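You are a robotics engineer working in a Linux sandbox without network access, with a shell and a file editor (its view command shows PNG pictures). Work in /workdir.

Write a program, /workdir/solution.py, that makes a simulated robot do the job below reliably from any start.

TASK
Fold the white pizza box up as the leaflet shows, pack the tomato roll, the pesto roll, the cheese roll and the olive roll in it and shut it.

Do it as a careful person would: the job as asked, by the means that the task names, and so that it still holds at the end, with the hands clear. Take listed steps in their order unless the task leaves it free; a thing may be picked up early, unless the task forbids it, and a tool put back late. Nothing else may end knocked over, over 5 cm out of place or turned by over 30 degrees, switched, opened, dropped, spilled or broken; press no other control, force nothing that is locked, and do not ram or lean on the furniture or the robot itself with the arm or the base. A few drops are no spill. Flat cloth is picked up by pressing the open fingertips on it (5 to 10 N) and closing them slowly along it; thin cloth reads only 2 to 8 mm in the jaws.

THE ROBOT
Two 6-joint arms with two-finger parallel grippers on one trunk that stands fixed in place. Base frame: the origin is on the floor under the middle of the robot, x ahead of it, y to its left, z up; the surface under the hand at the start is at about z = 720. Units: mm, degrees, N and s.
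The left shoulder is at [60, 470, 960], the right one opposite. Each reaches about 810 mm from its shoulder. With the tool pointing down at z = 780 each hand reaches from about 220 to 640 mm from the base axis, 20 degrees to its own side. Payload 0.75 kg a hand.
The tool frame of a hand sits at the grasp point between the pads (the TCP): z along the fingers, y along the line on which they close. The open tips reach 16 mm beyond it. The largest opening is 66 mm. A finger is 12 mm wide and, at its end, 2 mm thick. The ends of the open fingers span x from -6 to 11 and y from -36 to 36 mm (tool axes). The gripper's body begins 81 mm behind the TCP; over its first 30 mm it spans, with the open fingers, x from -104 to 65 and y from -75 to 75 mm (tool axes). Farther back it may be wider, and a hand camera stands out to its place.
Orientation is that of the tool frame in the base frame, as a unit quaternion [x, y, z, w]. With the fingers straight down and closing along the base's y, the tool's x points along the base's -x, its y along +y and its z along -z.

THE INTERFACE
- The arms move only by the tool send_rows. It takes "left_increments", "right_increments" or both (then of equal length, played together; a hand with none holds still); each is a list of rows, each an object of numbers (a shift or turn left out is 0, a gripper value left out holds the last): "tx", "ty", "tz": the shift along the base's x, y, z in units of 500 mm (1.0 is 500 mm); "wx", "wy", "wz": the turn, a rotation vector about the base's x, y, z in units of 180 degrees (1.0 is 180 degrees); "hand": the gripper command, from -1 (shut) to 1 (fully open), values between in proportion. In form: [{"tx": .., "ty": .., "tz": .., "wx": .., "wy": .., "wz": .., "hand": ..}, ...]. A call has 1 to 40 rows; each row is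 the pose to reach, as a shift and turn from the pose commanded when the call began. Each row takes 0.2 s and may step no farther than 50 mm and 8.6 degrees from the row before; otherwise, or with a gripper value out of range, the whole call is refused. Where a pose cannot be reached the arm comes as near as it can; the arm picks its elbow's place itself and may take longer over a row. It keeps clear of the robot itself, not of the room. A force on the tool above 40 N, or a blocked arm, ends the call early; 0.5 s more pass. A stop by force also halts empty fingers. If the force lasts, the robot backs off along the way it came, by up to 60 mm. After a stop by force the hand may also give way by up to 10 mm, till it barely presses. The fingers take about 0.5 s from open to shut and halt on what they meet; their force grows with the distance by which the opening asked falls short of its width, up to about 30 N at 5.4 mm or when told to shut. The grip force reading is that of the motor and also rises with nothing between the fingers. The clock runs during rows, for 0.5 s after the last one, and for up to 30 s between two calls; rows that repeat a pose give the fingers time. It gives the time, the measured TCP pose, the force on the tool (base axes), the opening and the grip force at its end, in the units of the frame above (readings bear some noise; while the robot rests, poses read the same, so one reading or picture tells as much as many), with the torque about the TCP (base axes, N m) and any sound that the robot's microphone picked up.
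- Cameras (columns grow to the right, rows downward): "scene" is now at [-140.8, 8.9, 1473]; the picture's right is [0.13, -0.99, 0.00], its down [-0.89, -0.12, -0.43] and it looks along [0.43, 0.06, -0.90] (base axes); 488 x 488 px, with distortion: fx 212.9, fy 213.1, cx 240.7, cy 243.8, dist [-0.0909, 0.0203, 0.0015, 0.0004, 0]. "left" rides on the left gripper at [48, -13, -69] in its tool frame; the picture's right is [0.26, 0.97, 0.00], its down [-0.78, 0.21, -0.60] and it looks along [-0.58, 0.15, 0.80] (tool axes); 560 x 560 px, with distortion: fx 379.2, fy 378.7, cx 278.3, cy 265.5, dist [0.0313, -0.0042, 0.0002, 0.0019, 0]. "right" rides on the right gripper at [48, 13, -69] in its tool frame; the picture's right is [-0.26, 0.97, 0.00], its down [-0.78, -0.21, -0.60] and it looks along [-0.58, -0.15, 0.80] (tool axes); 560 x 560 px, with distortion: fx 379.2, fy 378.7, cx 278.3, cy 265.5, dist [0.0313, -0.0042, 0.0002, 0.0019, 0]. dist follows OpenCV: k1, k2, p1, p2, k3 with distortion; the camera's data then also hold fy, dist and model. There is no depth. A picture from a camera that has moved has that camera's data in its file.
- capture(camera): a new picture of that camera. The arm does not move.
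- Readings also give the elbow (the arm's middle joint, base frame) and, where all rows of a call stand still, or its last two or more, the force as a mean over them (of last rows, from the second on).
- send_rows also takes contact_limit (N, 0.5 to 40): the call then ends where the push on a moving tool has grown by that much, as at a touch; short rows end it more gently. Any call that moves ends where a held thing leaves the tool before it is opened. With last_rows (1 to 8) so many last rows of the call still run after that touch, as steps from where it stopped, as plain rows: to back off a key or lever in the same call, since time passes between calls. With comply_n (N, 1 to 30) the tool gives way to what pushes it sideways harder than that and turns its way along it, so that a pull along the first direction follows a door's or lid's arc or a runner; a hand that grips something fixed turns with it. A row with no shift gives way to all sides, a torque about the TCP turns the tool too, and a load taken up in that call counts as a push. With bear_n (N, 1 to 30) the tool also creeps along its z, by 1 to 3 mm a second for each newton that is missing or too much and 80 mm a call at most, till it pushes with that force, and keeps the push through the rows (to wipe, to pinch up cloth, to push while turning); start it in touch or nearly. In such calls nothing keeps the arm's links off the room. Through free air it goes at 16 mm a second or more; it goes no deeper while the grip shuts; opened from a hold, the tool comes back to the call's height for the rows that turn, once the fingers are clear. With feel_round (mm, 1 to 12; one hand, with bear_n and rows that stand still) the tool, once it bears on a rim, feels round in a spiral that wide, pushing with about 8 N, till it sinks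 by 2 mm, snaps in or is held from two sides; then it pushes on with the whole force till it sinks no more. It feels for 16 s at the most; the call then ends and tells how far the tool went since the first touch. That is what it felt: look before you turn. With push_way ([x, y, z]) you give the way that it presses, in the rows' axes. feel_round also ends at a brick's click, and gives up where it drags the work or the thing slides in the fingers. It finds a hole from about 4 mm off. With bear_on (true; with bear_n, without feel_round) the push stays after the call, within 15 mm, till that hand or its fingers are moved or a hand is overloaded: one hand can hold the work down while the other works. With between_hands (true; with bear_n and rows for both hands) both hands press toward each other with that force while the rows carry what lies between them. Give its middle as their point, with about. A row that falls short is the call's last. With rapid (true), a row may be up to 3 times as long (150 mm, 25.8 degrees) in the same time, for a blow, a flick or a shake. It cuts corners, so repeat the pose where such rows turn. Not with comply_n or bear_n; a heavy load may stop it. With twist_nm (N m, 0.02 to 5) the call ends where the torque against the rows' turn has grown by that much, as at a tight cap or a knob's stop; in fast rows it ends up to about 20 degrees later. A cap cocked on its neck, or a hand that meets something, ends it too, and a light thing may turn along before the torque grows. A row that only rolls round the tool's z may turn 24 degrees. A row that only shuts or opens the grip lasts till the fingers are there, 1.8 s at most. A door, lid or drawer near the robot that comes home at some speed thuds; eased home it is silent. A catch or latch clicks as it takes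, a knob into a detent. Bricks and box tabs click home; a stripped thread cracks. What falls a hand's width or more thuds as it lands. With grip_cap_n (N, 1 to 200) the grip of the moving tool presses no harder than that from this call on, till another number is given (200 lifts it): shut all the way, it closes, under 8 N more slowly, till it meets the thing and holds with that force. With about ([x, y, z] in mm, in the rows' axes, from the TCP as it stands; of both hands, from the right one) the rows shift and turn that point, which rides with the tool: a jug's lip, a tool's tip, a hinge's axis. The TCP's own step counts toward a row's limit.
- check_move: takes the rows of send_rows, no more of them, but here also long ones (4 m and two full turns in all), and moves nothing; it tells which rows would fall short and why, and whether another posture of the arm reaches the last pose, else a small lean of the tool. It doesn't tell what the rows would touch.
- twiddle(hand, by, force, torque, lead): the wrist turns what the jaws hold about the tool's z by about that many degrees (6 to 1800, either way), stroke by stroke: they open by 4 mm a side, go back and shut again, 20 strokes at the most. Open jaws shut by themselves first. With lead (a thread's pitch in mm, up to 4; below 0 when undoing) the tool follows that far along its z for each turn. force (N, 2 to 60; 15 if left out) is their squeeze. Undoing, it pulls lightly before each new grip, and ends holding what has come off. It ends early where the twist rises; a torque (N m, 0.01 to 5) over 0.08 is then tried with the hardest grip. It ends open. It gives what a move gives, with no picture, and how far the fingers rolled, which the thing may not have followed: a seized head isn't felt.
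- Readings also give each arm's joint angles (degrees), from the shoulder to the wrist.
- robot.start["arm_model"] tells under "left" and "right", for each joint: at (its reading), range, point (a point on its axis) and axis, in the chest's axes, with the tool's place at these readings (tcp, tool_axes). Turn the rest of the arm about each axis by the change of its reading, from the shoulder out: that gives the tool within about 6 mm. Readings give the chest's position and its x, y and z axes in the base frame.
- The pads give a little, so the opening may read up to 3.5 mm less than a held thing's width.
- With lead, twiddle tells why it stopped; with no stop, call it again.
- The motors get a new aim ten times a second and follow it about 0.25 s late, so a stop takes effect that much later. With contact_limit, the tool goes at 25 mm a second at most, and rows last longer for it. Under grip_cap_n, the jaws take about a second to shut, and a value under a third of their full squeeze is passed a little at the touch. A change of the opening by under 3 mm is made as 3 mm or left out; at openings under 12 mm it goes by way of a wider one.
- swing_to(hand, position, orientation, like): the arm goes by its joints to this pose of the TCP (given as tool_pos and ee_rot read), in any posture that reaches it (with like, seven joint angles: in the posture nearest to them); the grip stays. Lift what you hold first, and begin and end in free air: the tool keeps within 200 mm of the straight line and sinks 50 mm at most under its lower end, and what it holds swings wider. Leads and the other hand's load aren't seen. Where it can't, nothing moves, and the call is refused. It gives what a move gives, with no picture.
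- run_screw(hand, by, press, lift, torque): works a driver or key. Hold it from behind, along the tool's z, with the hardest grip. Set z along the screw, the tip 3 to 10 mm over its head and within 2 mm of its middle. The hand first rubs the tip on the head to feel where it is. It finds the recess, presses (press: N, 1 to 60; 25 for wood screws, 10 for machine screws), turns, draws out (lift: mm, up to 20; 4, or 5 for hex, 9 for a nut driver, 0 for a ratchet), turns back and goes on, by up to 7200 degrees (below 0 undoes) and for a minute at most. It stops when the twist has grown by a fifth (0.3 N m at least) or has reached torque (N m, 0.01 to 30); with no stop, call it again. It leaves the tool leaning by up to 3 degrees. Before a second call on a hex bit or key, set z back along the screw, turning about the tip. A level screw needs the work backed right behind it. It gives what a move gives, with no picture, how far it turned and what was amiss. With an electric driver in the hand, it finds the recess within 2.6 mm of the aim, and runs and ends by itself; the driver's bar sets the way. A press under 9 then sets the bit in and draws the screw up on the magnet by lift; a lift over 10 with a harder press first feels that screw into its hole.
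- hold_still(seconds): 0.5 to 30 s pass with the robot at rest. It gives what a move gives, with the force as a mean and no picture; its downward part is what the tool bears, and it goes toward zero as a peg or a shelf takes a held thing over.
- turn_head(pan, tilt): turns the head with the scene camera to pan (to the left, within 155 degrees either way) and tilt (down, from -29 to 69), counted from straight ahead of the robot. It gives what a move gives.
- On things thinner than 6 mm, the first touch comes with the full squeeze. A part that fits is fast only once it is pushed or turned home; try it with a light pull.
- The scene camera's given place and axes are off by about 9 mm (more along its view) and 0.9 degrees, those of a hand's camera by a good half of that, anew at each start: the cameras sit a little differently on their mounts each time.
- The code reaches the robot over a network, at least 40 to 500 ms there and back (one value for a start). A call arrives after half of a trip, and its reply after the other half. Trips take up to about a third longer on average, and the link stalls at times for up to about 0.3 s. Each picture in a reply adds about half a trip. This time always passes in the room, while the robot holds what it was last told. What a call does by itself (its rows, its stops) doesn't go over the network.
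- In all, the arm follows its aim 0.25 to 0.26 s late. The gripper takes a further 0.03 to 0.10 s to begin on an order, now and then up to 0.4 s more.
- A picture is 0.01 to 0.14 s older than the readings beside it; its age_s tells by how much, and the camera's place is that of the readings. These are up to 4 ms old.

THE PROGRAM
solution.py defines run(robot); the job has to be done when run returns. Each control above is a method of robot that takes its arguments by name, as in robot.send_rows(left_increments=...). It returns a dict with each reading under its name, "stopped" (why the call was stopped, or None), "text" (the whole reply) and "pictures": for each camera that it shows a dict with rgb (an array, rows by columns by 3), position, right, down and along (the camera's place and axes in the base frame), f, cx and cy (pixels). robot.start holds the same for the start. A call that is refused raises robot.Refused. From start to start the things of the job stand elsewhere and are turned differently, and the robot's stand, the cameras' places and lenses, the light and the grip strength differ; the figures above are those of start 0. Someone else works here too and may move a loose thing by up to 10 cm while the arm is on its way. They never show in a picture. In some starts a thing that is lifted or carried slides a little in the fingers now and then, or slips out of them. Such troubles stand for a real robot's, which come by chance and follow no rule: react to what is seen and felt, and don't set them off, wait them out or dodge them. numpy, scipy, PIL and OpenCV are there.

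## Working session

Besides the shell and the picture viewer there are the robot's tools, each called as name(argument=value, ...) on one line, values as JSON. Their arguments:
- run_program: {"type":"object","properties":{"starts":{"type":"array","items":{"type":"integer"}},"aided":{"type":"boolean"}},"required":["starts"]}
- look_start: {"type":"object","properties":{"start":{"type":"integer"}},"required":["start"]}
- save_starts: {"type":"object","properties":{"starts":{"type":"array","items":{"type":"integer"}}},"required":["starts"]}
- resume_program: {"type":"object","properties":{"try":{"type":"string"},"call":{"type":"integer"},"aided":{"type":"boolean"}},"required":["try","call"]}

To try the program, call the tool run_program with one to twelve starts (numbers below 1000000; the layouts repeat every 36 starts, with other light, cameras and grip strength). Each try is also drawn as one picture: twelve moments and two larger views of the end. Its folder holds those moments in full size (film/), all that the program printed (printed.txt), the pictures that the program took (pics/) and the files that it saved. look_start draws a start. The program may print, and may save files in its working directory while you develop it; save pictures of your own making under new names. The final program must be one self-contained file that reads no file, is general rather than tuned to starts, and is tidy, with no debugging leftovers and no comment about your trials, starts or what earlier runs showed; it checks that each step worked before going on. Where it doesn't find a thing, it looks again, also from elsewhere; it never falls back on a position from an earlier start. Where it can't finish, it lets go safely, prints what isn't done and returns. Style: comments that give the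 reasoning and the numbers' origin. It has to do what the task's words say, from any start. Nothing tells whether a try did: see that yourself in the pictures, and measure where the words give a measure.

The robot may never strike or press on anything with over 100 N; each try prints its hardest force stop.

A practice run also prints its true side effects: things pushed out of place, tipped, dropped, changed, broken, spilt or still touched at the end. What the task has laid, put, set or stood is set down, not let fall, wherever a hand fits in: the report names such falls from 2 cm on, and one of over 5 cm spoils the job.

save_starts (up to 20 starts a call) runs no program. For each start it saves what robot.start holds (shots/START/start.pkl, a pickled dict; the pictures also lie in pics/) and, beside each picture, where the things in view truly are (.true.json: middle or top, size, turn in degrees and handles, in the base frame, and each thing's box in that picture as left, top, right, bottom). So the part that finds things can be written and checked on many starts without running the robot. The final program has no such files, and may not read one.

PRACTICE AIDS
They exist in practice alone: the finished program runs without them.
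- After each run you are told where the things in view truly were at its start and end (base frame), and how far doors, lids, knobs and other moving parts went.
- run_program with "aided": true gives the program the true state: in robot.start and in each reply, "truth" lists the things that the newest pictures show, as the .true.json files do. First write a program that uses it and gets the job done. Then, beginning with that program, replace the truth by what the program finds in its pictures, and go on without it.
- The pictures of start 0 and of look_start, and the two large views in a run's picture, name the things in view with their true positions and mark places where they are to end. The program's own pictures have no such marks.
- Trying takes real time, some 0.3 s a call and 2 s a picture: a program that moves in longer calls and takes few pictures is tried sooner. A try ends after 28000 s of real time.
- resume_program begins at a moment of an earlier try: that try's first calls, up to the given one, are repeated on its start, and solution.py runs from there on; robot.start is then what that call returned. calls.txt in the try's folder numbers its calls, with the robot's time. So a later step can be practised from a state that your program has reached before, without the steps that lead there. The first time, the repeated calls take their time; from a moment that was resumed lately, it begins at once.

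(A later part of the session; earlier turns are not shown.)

```bash
cd /workdir && cat src/d_bench.py
```

```text
# -------------------------------------------------------------------- looking, holding, moving

# Where the box lies for each piece of work: there both hands reach it, and stay clear of each
# other, of the robot's platform and of the leaflet. The third number is how far inside the
# table's near edge its middle has to be, for the fingers to have the table under them.
SPOTS = {'start far side': (385, 225, 75), 'far side': (385, 225, 75),
         'start near side': (445, 230, 172), 'near side': (445, 230, 75),
         'ears': (412, 258, 75), 'front wall': (420, 78, 75), 'back wall': (420, 40, 75),
         'far wing': (385, 20, 50), 'near wing': (460, 20, 75), 'rolls': (420, 12, 100)}
BOARD_LIMIT = -160  # at those spots the blank and the right hand need the table down to this y


class Bench(Rig):
    """The arms, and what they know of the things on the table."""

    def __init__(self, robot):
        super().__init__(robot)
        self.box, self.board = Box((430, 200, 0)), np.array([430, -150, 0.0])  # first guesses
        self.edge = 0  # the x of the table's near edge
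        self.board_home = None  # where the board stood, once it has been moved
        self.wall_grip = None  # (spin, side lean) while the right hand pinches the front wall

    def obstacles(self):
        rolls = np.mgrid[-90:91:30, -90:91:30, 32:33].reshape(3, -1).T
        return np.vstack([self.box.cloud(), place(self.board, rolls)])

    def spot_for(self, work):
        x, y, inside = SPOTS[work]
        return np.array([max(x, self.edge + inside), y, 0])

    def move_to(self, arm, pose, opening=WIDE):
        self.travel(arm, pose, self.obstacles(), opening)

    def park(self, arm):
        self.move_to(arm, (SHOULDER[arm.side] + [280, 0, 60], DOWN))

    def shoot(self, arm):
        return View(self.robot.capture(camera=arm.side)['pictures'][arm.side], arm)

    def viewpoints(self, arm, target):
        """Poses from which the hand's camera faces target: the easiest, then ever other ones."""
        obstacles, poses, costs, used = self.obstacles(), [], [], []
        for heading, pitch, distance in product(range(-90, 91, 30), range(-25, 36, 15),
                                                (270, 330, 400, 480, 570, 680)):
            axes = rz(arm.heading(target) + heading) @ ry(pitch) @ DOWN
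            position = target - axes @ (arm.eye[0] + arm.eye[1] * distance)
            # The leaflet stands at the table's far side, so the hand keeps to the near half.
            if position[0] < 480 and np.linalg.norm(obstacles - position, axis=1).min() > 90:
                poses.append((position, axes))
                costs.append(arm.strain(poses[-1:]) + abs(heading) / 6 + abs(pitch - 5) / 3
                             + abs(distance - 330) / 8)
        unlike = np.full(len(poses), 60.0)
        while poses and min(costs) < np.inf:
            best = int(np.argmin(costs - unlike))
            yield poses[best]
            costs[best] = np.inf
            turns = [np.linalg.norm(rotvec(axes @ poses[best][1].T)) for _, axes in poses]
            unlike = np.minimum(unlike, turns)

    def views(self, arm, target, count):
        for pose in islice(self.viewpoints(arm, target), count):
            self.move_to(arm, pose)
            yield self.shoot(arm)

    def survey(self):
        """Find the box and the board roughly, with the head's camera."""
        for arm in self.arms:
            self.withdraw(arm)
        for pan in (None, 0, 30, -30):
            if pan is not None:
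                self.robot.turn_head(pan=pan, tilt=60)
            view = View(self.robot.capture(camera='scene')['pictures']['scene'])
            box = self.box.but((430, 200, 0))
            score, spot = view.search([view.white], view.box_edges(box), box.spot, 260, range(-60, 61, 4), 11)
            board = find_board(view, (430, -150), 260)
            if score > 0.35 and board is not None:
                self.box, self.board = view.fit(box.but(spot), reaches=(3, 2))[0], board
                return
        raise GiveUp('the box or the board is not to be seen')

    def find_table_edge(self):
        """The nearest line along y from which on the head's picture is a third brighter."""
        view = View(self.robot.capture(camera='scene')['pictures']['scene'])
        # That camera is off by up to 25 mm on the table; the box, whose spot is known, shows by how much.
        seen = view.search([view.white], view.box_edges(self.box), self.box.spot, 44, range(-4, 5, 2), 4)[1]
        off = np.clip(seen[0] - self.box.spot[0], -25, 25)
        grid, rgb, _ = view.from_above(view.rgb, np.array([420 + off, 200, TABLE]), 400, 4)
        brightness, x = np.log(rgb[..., 0] + 10), grid[:-3, 0, 0] + 6 - off
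        rise = np.median(brightness[3:] - brightness[:-3], 1)
        self.edge = x[(rise > 0.3) & (x < self.box.spot[0] - 80) & (x < 400)].max(initial=0)

    def calibrate(self, arm):
        """Find an arm's errors from seven pictures of the card that lies flat."""
        # The joints read up to a few degrees wrong, the wrist's most. The camera sits some
        # millimetres off on its mount, most along its view, and half a degree askew.
        usual = np.array([1, 1, 1, 3, 3, 3, 4, 4, 7, 0.5, 0.5, 0.5])

        def misses(x):
            return np.concatenate([x[:12] / usual, (x[12:] - self.box.spot) / doubt] + [
                0.5 * ((view.pixels(place(x[12:], points), view.corrected(x[:12])) - pixels) * normals).sum(1)
                for view, points, pixels, normals in seen])

        for _ in range(3):
            # The left arm sets the frame, and the right one is brought to agree with it.
            doubt = np.array([40, 40, 10] if arm is self.left else [2, 2, 0.4])
            seen, x = [], np.r_[arm.errors, self.box.spot]
            for view in self.views(arm, place(self.box.spot, [0, -20, 0]), 7):
                view.camera, box = view.corrected(x[:12]), self.box.but(x[12:])
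                spot = view.search([view.white], view.box_edges(box), box.spot, 130, range(-16, 17, 2), 8)[1]
                box, (points, pixels, normals), counts = view.fit(box.but(spot), (), (20, 10, 5, 3), 3, 15)
                flat = points[:, 2] < TABLE + CARD + 1
                if flat.sum() > 40 and counts[0].sum() > 0.5 * counts[1].sum():
                    points = (points - place(box.spot, [0, 0, 0])) @ rz(box.spot[2])
                    seen.append((view, points[flat], pixels[flat], normals[flat]))
                    x = least_squares(misses, x, max_nfev=8).x
            if len(seen) >= 4 and np.percentile(abs(misses(x)), 90) < 2 and abs(misses(x)[12:15]).max() < 5:
                arm.errors, self.box = x[:12], self.box.but(x[12:])
                arm.goal = forward(arm.side, arm.aim + arm.errors[:6])
                return
            # The pictures disagree: the box has been moved between them.
            self.survey() if arm is self.left else self.look(self.left)
        raise GiveUp(f'the {arm.side} camera does not show the box clearly')

    def look(self, arm, *creases):
        """Measure the box's spot, and the angles of these creases, with a hand's camera."""
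        for _ in range(2):
            target = self.box.crease(creases[-1] if creases else 'floor')[0]
            for view in self.views(arm, target, 3):
                box = view.locate(self.box, creases, 20) or view.locate(self.box, creases, 130)
                if box:
                    self.box = box
                    return
            self.survey()
        raise GiveUp(f'the {(creases + ("box",))[0]} is not to be seen')

    def look_at_board(self):
        for _ in range(2):
            for view in self.views(self.right, place(self.board, [0, 0, BOARD_HEIGHT]), 3):
                board = find_board(view, self.board, 140)
                if board is not None:
                    self.board = board
                    return view
            self.survey()
        raise GiveUp('the board is not to be seen')

    def hover(self, arm, pose_of, opening):
        """Come to pose_of(), and see from there that the box is still where it was."""
        self.move_to(arm, pose_of(), opening)
        box, _, (found, sought) = self.shoot(arm).fit(self.box, (), (14, 7, 4), 4)
        if found.sum() > max(15, 0.4 * sought.sum()):
            self.box = box
        elif sought.sum() > 20:
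            before = self.box.spot
            self.look(arm)
            if np.hypot(*(self.box.spot - before)[:2]) > 10:
                raise Astray
            self.move_to(arm, pose_of(), opening)

    def land(self, arm, pose_of, opening, force):
        """Set the fingers down on the box at pose_of() and press with that force."""
        self.hover(arm, lambda: moved(arm.above(pose_of(), 24), 45 * UP), opening)
        self.touch_down(arm, pose_of(), force)

    def touch_down(self, arm, pose, force):
        self.go(arm, arm.above(pose, 24), free=True)
        self.go(arm, arm.above(pose, 7), mm=8, free=True)
        self.go(arm, pose, push=-2 * UP, mm=4)
        # The push counts from the height at which the fingers have come to rest.
        self.go(arm, moved(pose, (arm.pose()[0] - pose[0]) * UP), push=-force * UP, rest=1)

    def pinning(self, arm, point):
        """The pose that pins the card down at a point, leaning out of the other hand's way."""
        def pose(way):
            return leaning(point, arm.heading(point) + way[0], way[1])

        return pose(arm.choose(product((0, -25, 25), range(0, 43, 3)),
                               lambda w: [arm.above(pose(w), 24), pose(w)],
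                               lambda w: abs(w[0]) + abs(w[1] - 35) / 2))

    def hold(self, arm, u, v, opening=WIDE):
        if arm.push.any():
            if np.linalg.norm(arm.tip() - place(self.box.spot, [u, v, CARD])) < 15:
                return
            self.rise(arm)
        self.land(arm, lambda: self.pinning(arm, place(self.box.spot, [u, v, CARD])), opening, 10)

    def withdraw(self, arm):
        """Let go of the box and get out of the way."""
        if arm is self.right and self.wall_grip:
            self.grip(arm, 30, rest=1)
            self.wall_grip = None
        if arm.tip()[2] < TABLE + 65:
            self.rise(arm)
        self.park(arm)

    def across(self, point, spin, lean=0, side_lean=0, gap=0, spot=None):
        """The hand over the box's middle line, with its body leaning toward the front by lean.

        With a spin of 0 or 180 it closes along v, and a gap puts the rear fingertip (below 0,
        the front one) on the point (v, z); with 90 or -90 it closes along u.
        """
        spot = self.box.spot if spot is None else spot
        axes = rz(spot[2]) @ rx(lean) @ ry(-side_lean) @ rz(spin) @ DOWN
        return at(place(spot, [0, *point]), axes, gap * ray(spin)[0])

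    def slide(self, spot):
        """Bring the box to a spot. It can be turned only by a wall, and else keeps its yaw."""
        angles = self.box.angles
        for attempt in range(5):
            off, shut = self.box.spot - spot, angles['lid'] > 45
            by_wall = angles['far side'] > 70 and max(spot[0], self.box.spot[0]) < 485 and not shut
            if np.hypot(*off[:2]) < 10 + 3 * attempt and (abs(off[2]) < 3 + attempt or not by_wall):
                return
            with suppress(Astray):
                if not by_wall:
                    self.drag_box(spot, [0, 45, 54] if shut else [0, 40, CARD], 7 + attempt)
                elif angles['front wall'] > 80:
                    self.carry_by_front(spot)
                else:
                    self.carry_by_side(spot)
            self.look(self.left)
        raise GiveUp('the box does not slide')

    def drag(self, arm, shift, force, mm):
        """Fingers grip better than the table does, so what they press on comes along."""
        pull = 0.4 * shift / max(np.linalg.norm(shift), 1)
        self.go(arm, moved(arm.goal, shift), mm=mm, push=force * (pull - UP))
        self.rise(arm)

    def drag_box(self, goal, point, force):
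        def pose(spin):
            return at(place(self.box.spot, point), rz(self.box.spot[2] + spin) @ DOWN)

        def shift():
            return np.append(goal[:2] - self.box.spot[:2], 0)

        arm = self.left
        self.withdraw(self.right)
        spin = arm.choose(range(0, 360, 30), lambda k: [arm.above(pose(k), 24), pose(k), moved(pose(k), shift())])
        self.land(arm, lambda: pose(spin), WIDE, force)
        self.drag(arm, shift(), force, 10)
        self.box = self.box.but(self.box.spot + shift())

    def carry_by_side(self, spot):
        def pose(where, way):
            out, spin, v, lean = way
            axes = rz(where[2]) @ ry(4 * out) @ rx(lean) @ rz(spin) @ DOWN
            return at(place(where, [101 * out, v, 28]), axes)

        arm = self.left
        self.withdraw(self.right)
        sides = [out for out, name in ((-1, 'near side'), (1, 'far side')) if self.box.angles[name] > 70]
        way = arm.choose(product(sides, (90, -90), (-60, 0, 60), range(-30, 31, 15)),
                         lambda w: [pose(where, w) for where in np.linspace(self.box.spot, spot, 3)],
                         lambda w: abs(w[3]) + abs(w[2]) / 20)
        self.pinch(arm, lambda: pose(self.box.spot, way), 70 * UP)
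        self.go(arm, pose(spot, way), degrees=4, rest=1)
        self.box = self.box.but(spot)
        self.grip(arm, 30, rest=1)
        self.rise(arm)

    def pinch(self, arm, pose_of, away):
        """Shut the fingers on upright card at pose_of(), coming from away."""
        self.hover(arm, lambda: moved(pose_of(), away), 44)
        self.go(arm, pose_of(), free=True)
        self.grip(arm, 0)

    def take_front(self):
        """Pinch the double front wall, in a way that reaches all the spots for the lid's folds."""
        def pose(way, spot=None):
            return self.across((-90.5, 34), way[0], 0, way[1], spot=spot)

        if not self.wall_grip:
            spots = self.box.spot, self.spot_for('far wing'), self.spot_for('near wing')
            way = self.right.choose(product((0, 180), range(0, 31, 10)),
                                    lambda w: [pose(w, spot) for spot in spots],
                                    lambda w: w[1] / 5)
            self.pinch(self.right, lambda: pose(way), 70 * UP)
            self.wall_grip = way

    def carry_by_front(self, spot):
        self.take_front()
        spin, side_lean = self.wall_grip
        self.go(self.right, self.across((-90.5, 33.5), spin, 0, side_lean, spot=spot), mm=12, degrees=4, rest=1)
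        self.box = self.box.but(spot)

    def slide_board(self, goal):
        """Drag the board to goal (x, y), with the fingers pressed on it between the rolls."""
        arm = self.right
        for attempt in range(5):
            view = self.look_at_board()
            if np.hypot(*(self.board[:2] - goal)) < 12 + 3 * attempt:
                return
            middle = place(self.board, [0, 0, BOARD_HEIGHT])
            tops = [top for _, top in find_rolls(view, middle + ROLL_HEIGHT * UP, 140)]

            def crowding(point):
                return sum(max(0, 58 - np.hypot(*(top - point)[:2])) for top in tops)

            point = min(place(self.board, np.mgrid[-50:51:5, -50:51:5, 12:13].reshape(3, -1).T),
                        key=lambda p: 10 * crowding(p) + np.linalg.norm(p - middle))
            shift = np.array([*(goal - self.board[:2]), 0])

            pose = arm.choose((leaning(point, arm.heading(point) + heading, lean)
                               for heading, lean in product((0, -20, 20), range(0, 41, 5))),
                              lambda p: [moved(p, 80 * UP), arm.above(p, 24), p, moved(p, shift)],
                              lambda p: np.degrees(np.arccos(-p[1][2, 2])) / 2)
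            self.move_to(arm, moved(pose, 80 * UP), 34)
            tops = [top for _, top in find_rolls(self.shoot(arm), point + ROLL_HEIGHT * UP, 110)]
            if crowding(point) > 12:  # the board or a roll has been moved meanwhile
                continue
            if self.board_home is None:
                self.board_home = self.board[:2]
            force = 10 + 2 * attempt
            self.go(arm, moved(pose, 35 * UP), free=True)
            self.touch_down(arm, pose, force)
            self.drag(arm, shift, force, 8)
            self.board = self.board + shift
        raise GiveUp('the board does not slide')
```

```bash
cd /workdir && cat src/b_see.py && cat src/c_food.py
```

```text
# ----------------------------------------------------------------------------------- the box

CARD = 3.0  # its thickness; the creases turn about the middle of it


def mirrored(half):
    return half + [(-u, v) for u, v in half[::-1]]


def panel_table():
    """name: (parent, a point of its crease, the way out from the crease, convex outline).

    All in the flat blank's own axes, as measured in close pictures of it: from the middle of
    the floor, v towards the lid and u to the right of that, which is away from the robot.
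    """
    def strip(parent, half_width, crease, end):
        outline = mirrored([(half_width, crease), (half_width, end)])
        return parent, (0, crease), 90 * np.sign(end), outline

    panels = {'floor': (None, (0, 0), 0, mirrored([(99, -94), (99, 94)])),
              'front wall': strip('floor', 100, -94, -145.1),
              'wall top': strip('front wall', 95.5, -145.1, -152),
              'inner wall': strip('wall top', 95.5, -152, -201.5),
              'back wall': strip('floor', 99, 94, 145),
              'lid': strip('back wall', 94.3, 145, 323),
              'lid flap': ('lid', (0, 323), 90, mirrored([(88, 323), (79, 364.5)]))}
    side = [(99, -91), (150.2, -91), (150.2, 91), (99, 91)]
    ear = [(102.2, 90.7), (148.2, 90.7), (148.2, 129), (140, 150), (102.2, 150)]
    wing = [(94.3, 149.5), (105, 152.5), (120, 166.5), (137, 194), (137, 298), (94.3, 315)]
    for name, s in (('far', 1), ('near', -1)):
        panels[name + ' side'] = 'floor', (s * 99, 0), 90 - s * 90, np.array(side) * [s, 1]
        panels[name + ' wing'] = 'lid', (s * 94.3, 285), 90 - s * 90, np.array(wing) * [s, 1]
        for end, e in (('front', -1), ('back', 1)):
            outline = np.array(ear) * [s, e]
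            panels[f'{name} {end} ear'] = name + ' side', (s * 127, e * 90.7), e * 90, outline
    return panels


class Panel:
    """One stiff piece of the card, with points along its rim and all over it."""

    def __init__(self, parent, crease, way_out, outline):
        self.parent, self.crease, self.way_out = parent, np.array([*crease, 0.0]), way_out
        corners = np.array(outline, float)
        ends = np.roll(corners, -1, 0)
        lengths = np.linalg.norm(ends - corners, axis=1)
        normals = (ends - corners)[:, ::-1] * [1, -1] / lengths[:, None]
        self.normals = normals * np.sign(((corners - corners.mean(0)) * normals).sum(1))[:, None]
        self.limits = (corners * self.normals).sum(1)
        rim = [[*(a + (b - a) * t), 0, *normal, 0]
               for a, b, normal, length in zip(corners, ends, self.normals, lengths) if length > 8
               for t in np.linspace(3 / length, 1 - 3 / length, max(2, int(length / 5)))]
        self.rim, self.outward = np.hsplit(np.array(rim), 2)
        self.width = ((corners - crease) @ ray(way_out)).max()
        low, high = corners.min(0), corners.max(0)
        grid = np.mgrid[low[0]:high[0]:22, low[1]:high[1]:22, 0:1].reshape(3, -1).T
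        self.cloud = np.vstack([self.rim[::3], grid[self.holds(grid)]])

    def holds(self, points, margin=0.0):
        return (points[:, :2] @ self.normals.T <= self.limits + margin).all(1)


PANELS = {name: Panel(*shape) for name, shape in panel_table().items()}


class Box:
    """The box's spot (x, y, yaw) and the angles of its creases, 0 when flat."""

    def __init__(self, spot, angles=()):
        self.spot = np.array(spot, float)
        self.angles = {**dict.fromkeys(PANELS, 0.0), **dict(angles)}

    def but(self, spot=None, angles=()):
        return Box(self.spot if spot is None else spot, {**self.angles, **dict(angles)})

    def frames(self):
        """name: (shift, axes) that take the flat blank's points to where that panel is now."""
        frames = {None: (place(self.spot, [0, 0, CARD / 2]), rz(self.spot[2]))}
        for name, panel in PANELS.items():
            shift, axes = frames[panel.parent]
            if self.angles[name]:
                folded = axes @ rz(panel.way_out) @ ry(-self.angles[name]) @ rz(-panel.way_out)
                shift, axes = shift + (axes - folded) @ panel.crease, folded
            frames[name] = shift, axes
        return frames

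    def crease(self, name):
        """A point of a crease, and axes there: x out along the unfolded flap, z out of its inside."""
        panel = PANELS[name]
        shift, axes = self.frames()[panel.parent]
        return shift + axes @ panel.crease, axes @ rz(panel.way_out)

    def cloud(self):
        frames = self.frames()
        return np.vstack([frames[name][0] + panel.cloud @ frames[name][1].T for name, panel in PANELS.items()])

    def edges(self, eye):
        """The rim points that, seen from eye, have white card on one side only.

        Gives for each its panel's number, and the point and its outward normal on the flat blank.
        """
        frames, found = self.frames(), []
        for k, (name, panel) in enumerate(PANELS.items()):
            local_eye = frames[name][1].T @ (eye - frames[name][0])
            sight = local_eye - panel.rim
            sight /= np.linalg.norm(sight, axis=1)[:, None]
            # Rims that no crease joins to another panel show their brown cut, if they face the eye.
            cut = ~np.any([other.holds(panel.rim + panel.outward, 0.1) for other in PANELS.values()], 0)
            brown = cut & ((sight * panel.outward).sum(1) > 0.4)
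            rows = np.c_[np.full(len(sight), k), panel.rim + np.sign(local_eye[2]) * CARD / 2 * UP,
                         panel.outward, brown]
            found.append(rows[abs(sight[:, 2]) > 0.08])
        found = np.vstack(found)
        owner, flat, outward, brown = found[:, 0].astype(int), found[:, 1:4], found[:, 4:7], found[:, 7] > 0
        beside, seen = self.points(owner, flat + 2 * outward), np.ones(len(owner), bool)
        for k, (name, panel) in enumerate(PANELS.items()):
            shift, axes = frames[name]
            local_eye, sight = axes.T @ (eye - shift), (beside - eye) @ axes
            depth = -local_eye[2] / np.where(sight[:, 2] == 0, 1e-9, sight[:, 2])
            hit = (owner != k) & (depth > 0) & panel.holds(local_eye + sight * depth[:, None], 1.5)
            seen &= ~(hit & ((depth < 1) | ~brown))
        return owner[seen], flat[seen], outward[seen]

    def points(self, owner, flat):
        frames = self.frames()
        shifts, axes = (np.array([frames[name][k] for name in PANELS]) for k in (0, 1))
        return shifts[owner] + np.einsum('nij,nj->ni', axes[owner], flat)


def outer_face(end, lengths, angles):
    """(v, z) on the card's outside, so far along each panel before (-1) or behind (1) the floor."""
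    total = np.cumsum(angles)
    v, z = [94, CARD / 2] + ray(total) @ lengths + CARD / 2 * ray(total[-1] - 90)
    return np.array([end * v, z])


def carried_by(name):
    """The numbers of a panel and of those that hang on it."""
    family = {name}
    for other, panel in PANELS.items():
        if panel.parent in family:
            family.add(other)
    return [k for k, other in enumerate(PANELS) if other in family]


# ------------------------------------------------------------------------------------ seeing

def camera_of(picture):
    u, _, v = np.linalg.svd(np.array([picture['right'], picture['down'], picture['along']]).T)
    return np.array(picture['position'], float), u @ v


class View:
    """A picture with its lens, and the place of its camera."""

    def __init__(self, picture, arm=None):
        self.rgb = picture['rgb'].astype(np.float32)
        self.lens = [picture[key] for key in ('f', 'fy', 'cx', 'cy')] + list(picture['dist'][:4])
        self.told = self.camera = camera_of(picture)
        if arm:
            self.side, self.q = arm.side, arm.q.copy()
            self.camera = self.corrected(arm.errors)
        smooth = cv2.GaussianBlur(self.rgb, (0, 0), 0.8)
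        red, green, blue = np.moveaxis(smooth, 2, 0)
        # The robot is the only large black thing over the table.
        dark = (smooth.max(2) < 0.36 * np.percentile(smooth.max(2), 90)).astype(np.uint8)
        size = 11 if arm else 3
        dark = cv2.morphologyEx(dark, cv2.MORPH_OPEN, np.ones((size, size)))
        self.open = cv2.dilate(dark, np.ones((size + 2, size + 2))) == 0
        # Wood and the card's brown cut have about half as much blue as red, whatever the shade;
        # the board has three fifths as much green as red, the table four fifths.
        self.white = (blue - 0.5 * red) / 100
        self.reddish = (red - green) / (red + 20) / 0.2
        self.bright = np.log(green + 20)

    def corrected(self, errors):
        """The hand camera's place, given the errors of its arm."""
        (read, read_axes), (true, axes) = forward(self.side, self.q), forward(self.side, self.q + errors[:6])
        return (true + axes @ (read_axes.T @ (self.told[0] - read) + errors[6:9]),
                axes @ turn(errors[9:]) @ read_axes.T @ self.told[1])

    def pixels(self, points, camera=None):
        centre, axes = camera or self.camera
        fx, fy, cx, cy, k1, k2, p1, p2 = self.lens
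        x, y, z = np.moveaxis((points - centre) @ axes, -1, 0)
        x, y = x / np.maximum(z, 5), y / np.maximum(z, 5)
        r = np.minimum(x * x + y * y, 3)  # beyond the picture's corners the lens model fails
        radial = 1 + k1 * r + k2 * r * r
        return np.stack([fx * (x * radial + 2 * p1 * x * y + p2 * (r + 2 * x * x)) + cx,
                         fy * (y * radial + 2 * p2 * x * y + p1 * (r + 2 * y * y)) + cy], -1)

    def sample(self, image, pixels):
        """The image at the nearest pixels; 0 outside it."""
        padded = np.pad(image, [(1, 1)] * 2 + [(0, 0)] * (image.ndim - 2))
        index = np.clip(pixels + 1.5, 0, len(padded) - 1).astype(int)
        return padded[index[..., 1], index[..., 0]]

    def normals(self, points, outward, along):
        """Pixels of edge points, and the edge's outward normal in the picture."""
        pixels = self.pixels(points)
        across = (self.pixels(points + along) - pixels)[:, ::-1] * [1, -1]
        across *= np.sign((across * (self.pixels(points + outward) - pixels)).sum(1))[:, None]
        return pixels, across / (np.linalg.norm(across, axis=1)[:, None] + 1e-9)

    def slopes(self, image, blur):
        """The way in which the image falls; every clear edge counts the same, as about 1."""
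        smooth = cv2.GaussianBlur(image, (0, 0), blur)
        slopes = -np.dstack(np.gradient(smooth)[::-1]) * blur * 2.5 / 0.35
        slopes /= np.maximum(1, np.linalg.norm(slopes, axis=2))[..., None]
        return slopes * self.open[..., None]

    def search(self, images, edges, spot, reach, turns, step):
        """Slide and turn a thing's edges (points, outward, along) to where an image falls off."""
        pixel = np.linalg.norm(place(spot, [0, 0, 0]) - self.camera[0]) / self.lens[0]
        slopes = np.stack([self.slopes(image, max(1.2, 0.7 * step / pixel)) for image in images], 2)
        shifts = np.mgrid[-reach:reach + 1:step, -reach:reach + 1:step, 0:1].reshape(3, -1).T
        middle, best = place(spot, [0, 0, 0]), (-np.inf, spot)
        points, outward, along = (e[::len(e) // 150 + 1] for e in edges)
        for angle in turns:
            axes = rz(angle)
            turned = middle + (points - middle) @ axes.T
            normals = self.normals(turned, outward @ axes.T, along @ axes.T)[1]
            found = self.sample(slopes, self.pixels(turned + shifts[:, None]))
            score = np.einsum('spik,pk->spi', found, normals).max(2).mean(1)
            best = max(best, (score.max(), spot + [*shifts[score.argmax(), :2], angle]), key=lambda b: b[0])
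        return best

    def nearest_edges(self, image, pixels, normals, reach):
        """Where the image falls most steeply near each pixel, along its normal, and if it does."""
        steps = np.arange(-reach - 1, reach + 1.1, 0.5)
        probes = pixels[:, None] + normals[:, None] * steps[:, None]
        values = map_coordinates(image, [probes[..., 1], probes[..., 0]], order=1, mode='nearest')
        fall = (values[:, :-2] - values[:, 2:]) * self.sample(self.open, probes[:, 1:-1])
        k = (fall * np.exp(-0.5 * (steps[1:-1] / reach) ** 2))[:, 1:-1].argmax(1) + 1
        before, peak, after = (fall[np.arange(len(k)), k + i] for i in (-1, 0, 1))
        vertex = 0.5 * (before - after) / np.minimum(before - 2 * peak + after, -1e-6)
        return pixels + normals * (steps[1:-1][k] + 0.5 * np.clip(vertex, -1, 1))[:, None], peak > 0.06

    def box_edges(self, box, edges=None):
        """The box's visible edges in the base frame: points, outward and along."""
        owner, flat, outward = edges or box.edges(self.camera[0])
        points = box.points(owner, flat)
        return (points, box.points(owner, flat + outward) - points,
                box.points(owner, flat + np.cross(outward, UP)) - points)

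    def scan(self, box, name, angles):
        """The box with that angle of a crease at which its flap's edges show best."""
        slopes = self.slopes(self.white, 2.5)

        def score(trial):
            pixels, normals = self.normals(*self.box_edges(trial))
            # An edge that is in plain view and doesn't show counts against the angle.
            return ((self.sample(slopes, pixels) * normals).sum(1) - 0.35 * self.sample(self.open, pixels)).sum()

        return max((box.but(angles={name: angle}) for angle in angles), key=score)

    def fit(self, box, creases=(), reaches=(9, 5, 3), doubt=40, slack=1):
        """Fit the box's spot, which may be off by doubt mm, and these creases to the nearest edges.

        The camera may be off by slack times 1.5 mm and 0.3 degrees. Gives the box, the edges
        found (points, pixels, normals), and for each panel how many were found and looked for.
        """
        start, first_camera = box, self.camera
        spread = np.r_[doubt, doubt, doubt / 3, slack * np.repeat([1.5, 0.3], 3), [15] * len(creases)]

        def guess(x):
            angles = {name: start.angles[name] + change for name, change in zip(creases, x[9:])}
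            return start.but(start.spot + x[:3], angles), (first_camera[0] + x[3:6], turn(x[6:9]) @ first_camera[1])

        def misses(x):
            trial, camera = guess(x)
            return ((self.pixels(trial.points(owner, flat), camera) - found) * normals).sum(1)

        x = np.zeros(len(spread))
        for reach in reaches:
            edges = box.edges(self.camera[0])
            pixels, normals = self.normals(*self.box_edges(box, edges))
            in_view = self.sample(self.open, pixels)
            found, good = self.nearest_edges(self.white, pixels, normals, reach)
            owner, flat, found, normals = (e[good & in_view] for e in (edges[0], edges[1], found, normals))
            for _ in range(3):
                # Far misses are other edges. Neighbours err alike, so each counts as 2.5 px off.
                weight = 0.4 / np.sqrt(1 + (misses(x) / max(0.6, reach / 5)) ** 2)
                x = least_squares(lambda x: np.r_[weight * misses(x), x / spread], x, max_nfev=2).x
            box, self.camera = guess(x)
        close = abs(misses(x)) < 1.5
        counts = np.array([np.bincount(o, minlength=len(PANELS)) for o in (owner[close], edges[0][in_view])])
        self.camera = first_camera
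        return box, (box.points(owner, flat)[close], found[close], normals[close]), counts

    def locate(self, box, creases, reach):
        """The box as the picture shows it, within reach mm of its spot; None if that is unclear."""
        turns = np.linspace(-1, 1, 9 + reach // 10) * reach / 4
        spot = self.search([self.white], self.box_edges(box), box.spot, reach, turns, 4 + reach / 30)[1]
        box = self.fit(box.but(spot))[0]
        for name in creases:
            box = self.scan(box, name, range(-8, 121, 4))
        box, _, (found, sought) = self.fit(box, creases)
        for panels in map(carried_by, creases):
            if found[panels].sum() < max(5, 0.35 * sought[panels].sum()):
                return None
        return box if found.sum() > max(40, 0.5 * sought.sum()) else None

    def from_above(self, image, middle, reach, step):
        """The image on the level plane through middle, rows along x, and where it is in view."""
        grid = middle + np.moveaxis(np.mgrid[-reach:reach:step, -reach:reach:step, 0:1][..., 0], 0, 2)
        pixels = self.pixels(grid).astype(np.float32)
        return grid, cv2.remap(image, pixels, None, cv2.INTER_LINEAR), self.sample(self.open, pixels)


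# ----------------------------------------------------------------------- the board and rolls

BOARD_HALF, BOARD_HEIGHT = 97.0, 12.0  # it measures 190 by 200
ROLL_RADIUS, ROLL_HEIGHT = 26.5, 20.0
ROLLS = ('tomato', 'pesto', 'cheese', 'olive')


def board_edges(spot):
    """Points along the board's rim, with the ways outward and along."""
    rim = np.array([[BOARD_HALF, t, BOARD_HEIGHT / 2, 1, 0, 0, 0, 1, 0] for t in range(-88, 89, 8)], float)
    rim = np.vstack([(rim.reshape(-1, 3) @ rz(k).T).reshape(-1, 9) for k in range(0, 360, 90)])
    return place(spot, rim[:, :3]), rim[:, 3:6] @ rz(spot[2]).T, rim[:, 6:] @ rz(spot[2]).T


def find_board(view, near, reach):
    """The spot of the board, which is square enough for its yaw to count within 90 degrees."""
    # It is redder than the table, and brighter than the room beyond the table's edge.
    spot, images = np.array([*near[:2], 0.0]), (view.reddish, view.bright)
    score, spot = view.search(images, board_edges(spot), spot, reach, range(-45, 45, 5), 8)
    _, spot = view.search(images, board_edges(spot), spot, 9, range(-4, 5), 1.5)
    return spot if score > 0.42 else None


def find_rolls(view, middle, reach):
    """The rolls whose tops are level with middle: (filling, the middle of the top)."""
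    grid, rgb, clear = view.from_above(view.rgb, middle, reach, 1.0)
    # On a spiral all edges face its middle. Doubled angles make dark and light edges alike.
    smooth = cv2.GaussianBlur(np.log(rgb + 20), (0, 0), 0.8)
    slope = np.gradient(smooth, axis=0) + 1j * np.gradient(smooth, axis=1)
    facing = (slope ** 2).sum(2) / ((abs(slope) ** 2).sum(2) + 0.04 ** 2) * clear
    x, y = np.mgrid[-27:28, -27:28]
    radius = np.hypot(x, y)
    ring = (radius > 3) & (radius < ROLL_RADIUS)
    kernel = np.exp(2j * np.arctan2(y, x)) * ring / ring.sum()
    score = sum(cv2.filter2D(part(facing), -1, part(kernel), borderType=cv2.BORDER_CONSTANT)
                for part in (np.real, np.imag))
    rolls = []
    while score.max() > 0.31:  # a spiral scores 0.4 to 0.7, straight edges up to 0.25
        top = grid[np.unravel_index(score.argmax(), score.shape)]
        distance = np.linalg.norm(grid - top, axis=2)
        rolls.append((filling(rgb[distance < 19] + 1), top))
        score[distance < 45] = 0
    return sorted(rolls, key=lambda roll: ROLLS.index(roll[0]))


def filling(colours):
    """Which roll has these colours on its top: green, black, red or only yellow with the dough."""
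    red, green, _ = colours.T
    if np.percentile(green / red, 85) > 1.08:
        return 'pesto'
    if np.percentile(red, 15) < 0.55 * np.percentile(red, 90):
        return 'olive'
    return 'tomato' if np.percentile(green / red, 15) < 0.55 else 'cheese'
```

```bash
cd /workdir && cat dev/mk dev/rig.py dev/nipx.py dev/x1.py; cat dev/x3.py | tail -30; cat dev/tr2.py dev/tr3.py; ls; ls dev
```

```text
#!/bin/bash
# mk [last step|-] [run call] : dev build ; mk final
cd /workdir
if [ "$1" = final ]; then cat src/*.py > solution.py; python3 -m py_compile solution.py; exit; fi
cat src/*.py dev/rig.py > solution.py
[ -n "$X" ] && cat dev/$X.py >> solution.py
[ -z "$1" -o "$1" = - ] && echo "LAST=None" >> solution.py || echo "LAST='$1'" >> solution.py
[ -z "$2" ] && echo "RESUME=None" >> solution.py || echo "RESUME=('$2',$3)" >> solution.py
python3 -m py_compile solution.py


# ===== dev harness
import pickle,os,sys,glob,time,traceback
np.set_printoptions(precision=1,suppress=True,linewidth=200)
DRY=os.getcwd()=='/tmp/dry'
TRUE={'near side':'left side','far side':'right side','near front ear':'left front ear','far front ear':'right front ear','near back ear':'left back ear','far back ear':'right back ear','near wing':'left lid wing','far wing':'right lid wing'}
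SHORT={n:''.join(w[0] for w in n.split()).upper() for n in PANELS if n!='floor'}; SHORT.update({'far wing':'FWG','near wing':'NWG'})
class Spy:
    def __init__(s,robot,n=0):
        s.r=robot; s.start=robot.start; s.Refused=robot.Refused; s.n=n; s.T={}; s.now={}; s.note(robot.start); s.views=[]; s.clock=0; s.calls=[]
    def note(s,r):
        s.last=r; s.clock=r.get('clock',getattr(s,'clock',0))
        if 'truth' in r:
            t=r['truth']; t=t['things'] if isinstance(t,dict) else t
            s.now={x['name'].replace('white pizza box','').strip():x for x in t}; s.T.update(s.now)
    def __getattr__(s,k):
        f=getattr(s.r,k)
        def g(**kw):
            r=f(**kw); s.n+=1; s.note(r)
            s.calls.append((s.n,k,sys._getframe(1).f_code.co_name,[x.name for x in traceback.extract_stack()][-7:-1],{a:b for a,b in r.items() if a not in('pictures','truth')},{a:(t.get('now'),t.get('centre'),t.get('yaw')) for a,t in s.now.items()}))
            snd=[l for l in r['text'].split('\n') if 'heard' in l or 'approached as far' in l]
            if snd or r['stopped']: print('  !',s.n,[x.name for x in traceback.extract_stack() if x.name not in('send','play','go','g','<module>')][-2:],(r['stopped'] or '')[:60],[l[:60] for l in snd])
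            return r
        return g
    def angles(s): return {n:s.now[TRUE.get(n,n)]['now'] for n in SHORT if TRUE.get(n,n) in s.now and 'now' in s.now[TRUE.get(n,n)]}
    def state(s):
        b=s.now.get('')
        return (f"{b['centre'][:2]} y{b['yaw']:.0f} " if b else '')+' '.join(f'{SHORT[n]}{a:.0f}' for n,a in s.angles().items() if abs(a)>.5)
def watch(cls,name,after):
    f=getattr(cls,name)
    def g(self,*a,**k):
        r=f(self,*a,**k); after(self,r,*a); return r
    g.__name__=name; setattr(cls,name,g)
def _shot(job,view,arm):
    s=job.robot; s.views.append(dict(n=s.n,side=arm.side,q=arm.q.copy(),errors=arm.errors.copy(),spot=job.box.spot,angles=job.box.angles,board=job.board,truth=s.now,pic=s.last['pictures'][arm.side],why=[x.name for x in traceback.extract_stack()][-6:-2]))
def _look(job,r,arm,*creases):
    s=job.robot; A=s.angles(); b=s.now.get(''); d=job.box.spot-[*b['centre'][:2],b['yaw']] if b else job.box.spot
    print(f" {s.n}look{arm.side[0]} {d.round().astype(int)}",*[f"{SHORT[n]}{job.box.angles[n]:.0f}/{A.get(n,np.nan):.0f}" for n in creases],end=';')
def _op(name): return lambda job,r,*a: print(f' {name}',end='')
watch(Bench,'shoot',_shot); watch(Bench,'look',_look)
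watch(Bench,'calibrate',lambda job,r,arm:print(f' {job.robot.n}cal',arm.errors[:6],job.box.spot,end=';'))
watch(Bench,'find_table_edge',lambda job,r:print(' edge',job.edge,end=';'))
watch(Bench,'look_at_board',lambda job,r:print(f' {job.robot.n}board',job.board.round(),job.robot.now.get('serving board',{}).get('centre','')[:2],end=';'))
for _n in ('nip','sweep','bend','roll_front','seat_front','lift_lid','move_roll','close_lid'): watch(Job,_n,_op(_n))
for _n in ('drag_box','carry_by_side','survey'): watch(Bench,_n,_op(_n))
def save(job):
    s=job.robot; job.robot=None
    state=dict(job.__dict__,arms=None,left={k:v for k,v in job.left.__dict__.items() if k!='other'},right={k:v for k,v in job.right.__dict__.items() if k!='other'},box=(job.box.spot,job.box.angles))
    job.robot=s; pickle.dump(state,open(f'ck_{s.n}.pkl','wb'))
def load(robot,run,n):
    job=Job.__new__(Job); st=pickle.load(open(glob.glob(f'/workdir/runs/{run}*')[0]+f'/ck_{n}.pkl','rb')); job.__dict__=st
    for h in ('left','right'): a=Arm.__new__(Arm); a.__dict__=st[h]; setattr(job,h,a)
    job.arms=job.left,job.right; job.left.other,job.right.other=job.right,job.left; job.box=Box(*st['box']); job.robot=Spy(robot,n); return job
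def drive(job,steps):
    s=job.robot
    try:
        for step in steps:
            job.stage=step.__name__; step(); job.done=step.__name__; save(job); print(f'\n== {step.__name__} ck{s.n} t{s.clock:.0f} {s.state() if VERBOSE else ""}')
        for arm in job.arms: job.withdraw(arm)
        print('END',s.state())
    except Exception as e:
        print('\nFAILED',s.n,repr(e),[f'{x.name}:{x.lineno}' for x in traceback.extract_tb(e.__traceback__)][1:],s.state())
    finally:
        if not DRY: pickle.dump(s.views,open('views.pkl','wb')); pickle.dump(s.calls,open('calls.pkl','wb'))
VERBOSE=True
def run(robot):
    job=load(robot,*RESUME) if RESUME else Job(Spy(robot))
    steps=list(job.steps()); names=[f.__name__ for f in steps]
    first=names.index(job.done)+1 if RESUME else 0
    drive(job,steps[first:names.index(LAST)+1 if LAST else None])

def nipx(self,name,cap=10,force=12,bias=2.5,behind=7,tilts=(2,4,6),waits=3,reseat=False,step=3.5,lift=.6,squeeze=9):
    arm,angle=self.left,self.box.angles[name]; s=self.robot
    down=-force*UP; held=behind+ray(angle)@[PANELS[name].width,CARD/2]; gap=min(WIDE,held+7.5)
    def standing(way,tilt,out,gap): return self.astride(name,way,tilt,out,CARD,gap,-1)
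    def tip(which):
        origin,axes=self.box.crease(name); return (arm.tip(which*way[0])-origin)@axes
    def note(t=''): print(f" {t}[{s.angles().get(name,np.nan):.1f} g{arm.gap:.1f} S{s.last['left_grasp_force']:.0f} z{tip(1)[2]+1.5:.1f}]",end='')
    way=arm.choose(product((1,-1),(0,-15,-30)),lambda w:[arm.above(standing(w,0,-behind,gap),24)]+[standing(w,tilt,-behind,held) for tilt in np.linspace(0,42,8)],lambda w:abs(w[1])/15)
    print(f'\ncap{cap} f{force} b{bias} D{behind}',end='')
    self.land(arm,lambda:standing(way,0,-behind,gap),gap,force)
    out,_,inner_height=tip(-1)
    self.go(arm,self.astride(name,way,-6,out+gap-0.3,0,gap,1),push=down,degrees=3,rest=1); floor=tip(1)[2]+1.5; print(f' table{floor:.1f}',end='')
    level=np.clip(np.degrees((tip(1)[2]-inner_height)/gap),-4.5,-1)+lift
    self.go(arm,standing(way,level,out,gap),push=down,degrees=3)
    press=down-bias*self.box.crease(name)[1][:,0]
    self.go(arm,standing(way,level,out,held),opening=held-squeeze,grip_cap_n=cap,push=press,rest=3); note('c')
    out,held=tip(-1)[0],arm.gap
    if reseat: self.go(arm,standing(way,level-2,out,held),push=press,rest=1); note('r')
    last=level
    for t in tilts:
        self.play({arm:[(standing(way,k,out,held),held-squeeze,press) for k in span(last,t,step)]}); last=t; note(f't{t}')
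        if s.last['left_grasp_force']<1: break
    else:
      for _ in range(waits):
        self.wait(1); note()
        if s.last['left_grasp_force']<1: break
    gaps=np.linspace(arm.gap,min(WIDE,arm.gap+12),5)[1:]
    self.play({arm:[(standing(way,last,out,g),g,share*press) for g,share in zip(gaps,(0.5,0.2,0,0))]},grip_cap_n=200)
    self.go(arm,moved(arm.goal,8*UP),moved(arm.goal,70*UP),mm=12,free=True)
    self.expect(name,s.angles().get(name,0)); print(f' rest{self.box.angles[name]:.1f}',end='')
Job.nipx=nipx
def run(robot):
    job=load(robot,*RESUME); drive(job,[lambda:exp(job)])

_steps=Job.steps
def to_far(self): self.look(self.left); self.slide(self.spot_for('start far side'))
Job.to_far=to_far
Job.steps=lambda self:(lambda s:s[:2]+(self.to_far,)+s[2:])(_steps(self))
        origin,axes=self.box.crease(name); return (arm.tip(which*way[0])-origin)@axes
    def note(t=''): print(f" {t}[{s.angles().get(name,np.nan):.1f} g{arm.gap:.1f} S{s.last['left_grasp_force']:.0f} z{tip(1)[2]+1.5:.1f}]",end='')
    way=arm.choose(product((1,-1),(0,-15,-30)),lambda w:[arm.above(standing(w,0,-behind,gap),24)]+[standing(w,tilt,-behind,held) for tilt in np.linspace(0,42,8)],lambda w:abs(w[1])/15)
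    print(f'\ncap{cap} f{force} b{bias} D{behind}',end='')
    self.land(arm,lambda:standing(way,0,-behind,gap),gap,force)
    out,_,inner_height=tip(-1)
    self.go(arm,self.astride(name,way,-6,out+gap-0.3,0,gap,1),push=down,degrees=3,rest=1); floor=tip(1)[2]+1.5; print(f' table{floor:.1f}',end='')
    level=np.clip(np.degrees((tip(1)[2]-inner_height)/gap),-4.5,-1)+lift
    self.go(arm,standing(way,level,out,gap),push=down,degrees=3)
    press=down-bias*self.box.crease(name)[1][:,0]
    self.go(arm,standing(way,level,out,held),opening=held-squeeze,grip_cap_n=cap,push=press,rest=3); note('c')
    out,held=tip(-1)[0],arm.gap
    if reseat: self.go(arm,standing(way,level-2,out,held),push=press,rest=1); note('r')
    last=level
    for t in tilts:
        self.play({arm:[(standing(way,k,out,held),held-squeeze,press) for k in span(last,t,step)]}); last=t; note(f't{t}')
        if s.last['left_grasp_force']<1: break
    else:
      for _ in range(waits):
        self.wait(1); note()
        if s.last['left_grasp_force']<1: break
    gaps=np.linspace(arm.gap,min(WIDE,arm.gap+12),5)[1:]
    self.play({arm:[(standing(way,last,out,g),g,share*press) for g,share in zip(gaps,(0.5,0.2,0,0))]},grip_cap_n=200)
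    self.go(arm,moved(arm.goal,8*UP),moved(arm.goal,70*UP),mm=12,free=True)
    self.expect(name,s.angles().get(name,0)); print(f' rest{self.box.angles[name]:.1f}',end='')
Job.nipx=nipx
def run(robot):
    job=load(robot,*RESUME); drive(job,[lambda:exp(job)])
def exp(j):
    for kw in (dict(cap=4),dict(cap=6),dict(cap=10)): j.nipx('far side',tilts=(7,8.5,10,11.5,13,14.5,16,18,20,23,26,30,35,42),waits=0,**kw); j.look(j.left)
exec(open('/workdir/dev/L.py').read())
run,name,a,b=sys.argv[1],sys.argv[2],int(sys.argv[3]),int(sys.argv[4]); side=sys.argv[5] if len(sys.argv)>5 else 'left'
V=views(run)
for n,k,f,stack,r,T in calls(run):
    if a<=n<=b and k!='capture':
        d=[d for d in V if d['n']<=n+3][-1]; e=[d for d in V if d['side']==side and d['n']<=n+3][-1]['errors']
        arm=Arm.__new__(Arm); arm.side=side; arm.errors=e; arm.read(r); O,E=Box(d['spot'],d['angles']).crease(name)
        tips=sorted([((arm.tip(s)-O)@E+[0,0,1.5]).round(1).tolist() for s in (1,-1)]); R=E.T@arm.pose()[1]
        print(n,[x for x in stack if x not in('send','play','go')][-1],f"g{arm.gap:.1f} S{r[side+'_grasp_force']:.0f}",tips[0][::2],tips[1][::2],f"t{np.degrees(np.arctan2(R[0,2],-R[2,2])):.1f} s{np.degrees(np.arcsin(R[1,2])):.1f}",(np.array(r[side+'_contact_force'])@E).round(),T.get(TRUE.get(name,name),['?'])[0],T.get('',[0,'??'])[1][:2])
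exec(open('/workdir/dev/L.py').read())
run,a,b=sys.argv[1],int(sys.argv[2]),int(sys.argv[3]); V=views(run)
def errs(side,n):
    c=[d for d in V if d['side']==side]; return ([d for d in c if d['n']<=n+3] or c)[-1]['errors'] if c else np.zeros(12)
for n,k,f,stack,r,T in calls(run):
    if a<=n<=b and k!='capture':
        o=[]
        for side in ('left','right'):
            arm=Arm.__new__(Arm); arm.side=side; arm.errors=errs(side,n); arm.read(r); o+=[arm.tip()-[0,0,720],np.array(r[side+'_contact_force']).round(),f'g{arm.gap:.0f}']
        print(n,[x for x in stack if x not in('send','play','go')][-1],*o,T.get('',[0,'??',0])[1][:2],T.get('',[0,0,0])[2])
__pycache__
dev
pics
runs
shots
solution.py
src
start0
tab.py
v
L.py
a1.py
a10.py
a11.py
a12.py
a13.py
a2.py
a3.py
a4.py
a5.py
a6.py
a7.py
a8.py
a9.py
b1.py
b2.py
b3.py
c1.py
c2.py
cam.py
crop.py
d1.py
d2.py
d3.py
d4.py
d5.py
dry.py
dry2.py
e10.py
e11.py
e12.py
e13.py
e14.py
e15.py
e16.py
e17.py
e18.py
e19.py
e2.py
e20.py
e21.py
e22.py
e23.py
e3.py
e4.py
e5.py
e6.py
e7.py
e8.py
e9.py
fit0.py
fit1.py
fold.py
harness.py
kin.py
lay.py
lib.py
mk
mk.sh
mont.py
mot.py
new.py
nipx.py
obs.pkl
old_solution.py
pipe.py
replay.py
rig.py
tr.py
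tr2.py
tr3.py
v1.py
vis.py
x1.py
x2.py
x3.py
```

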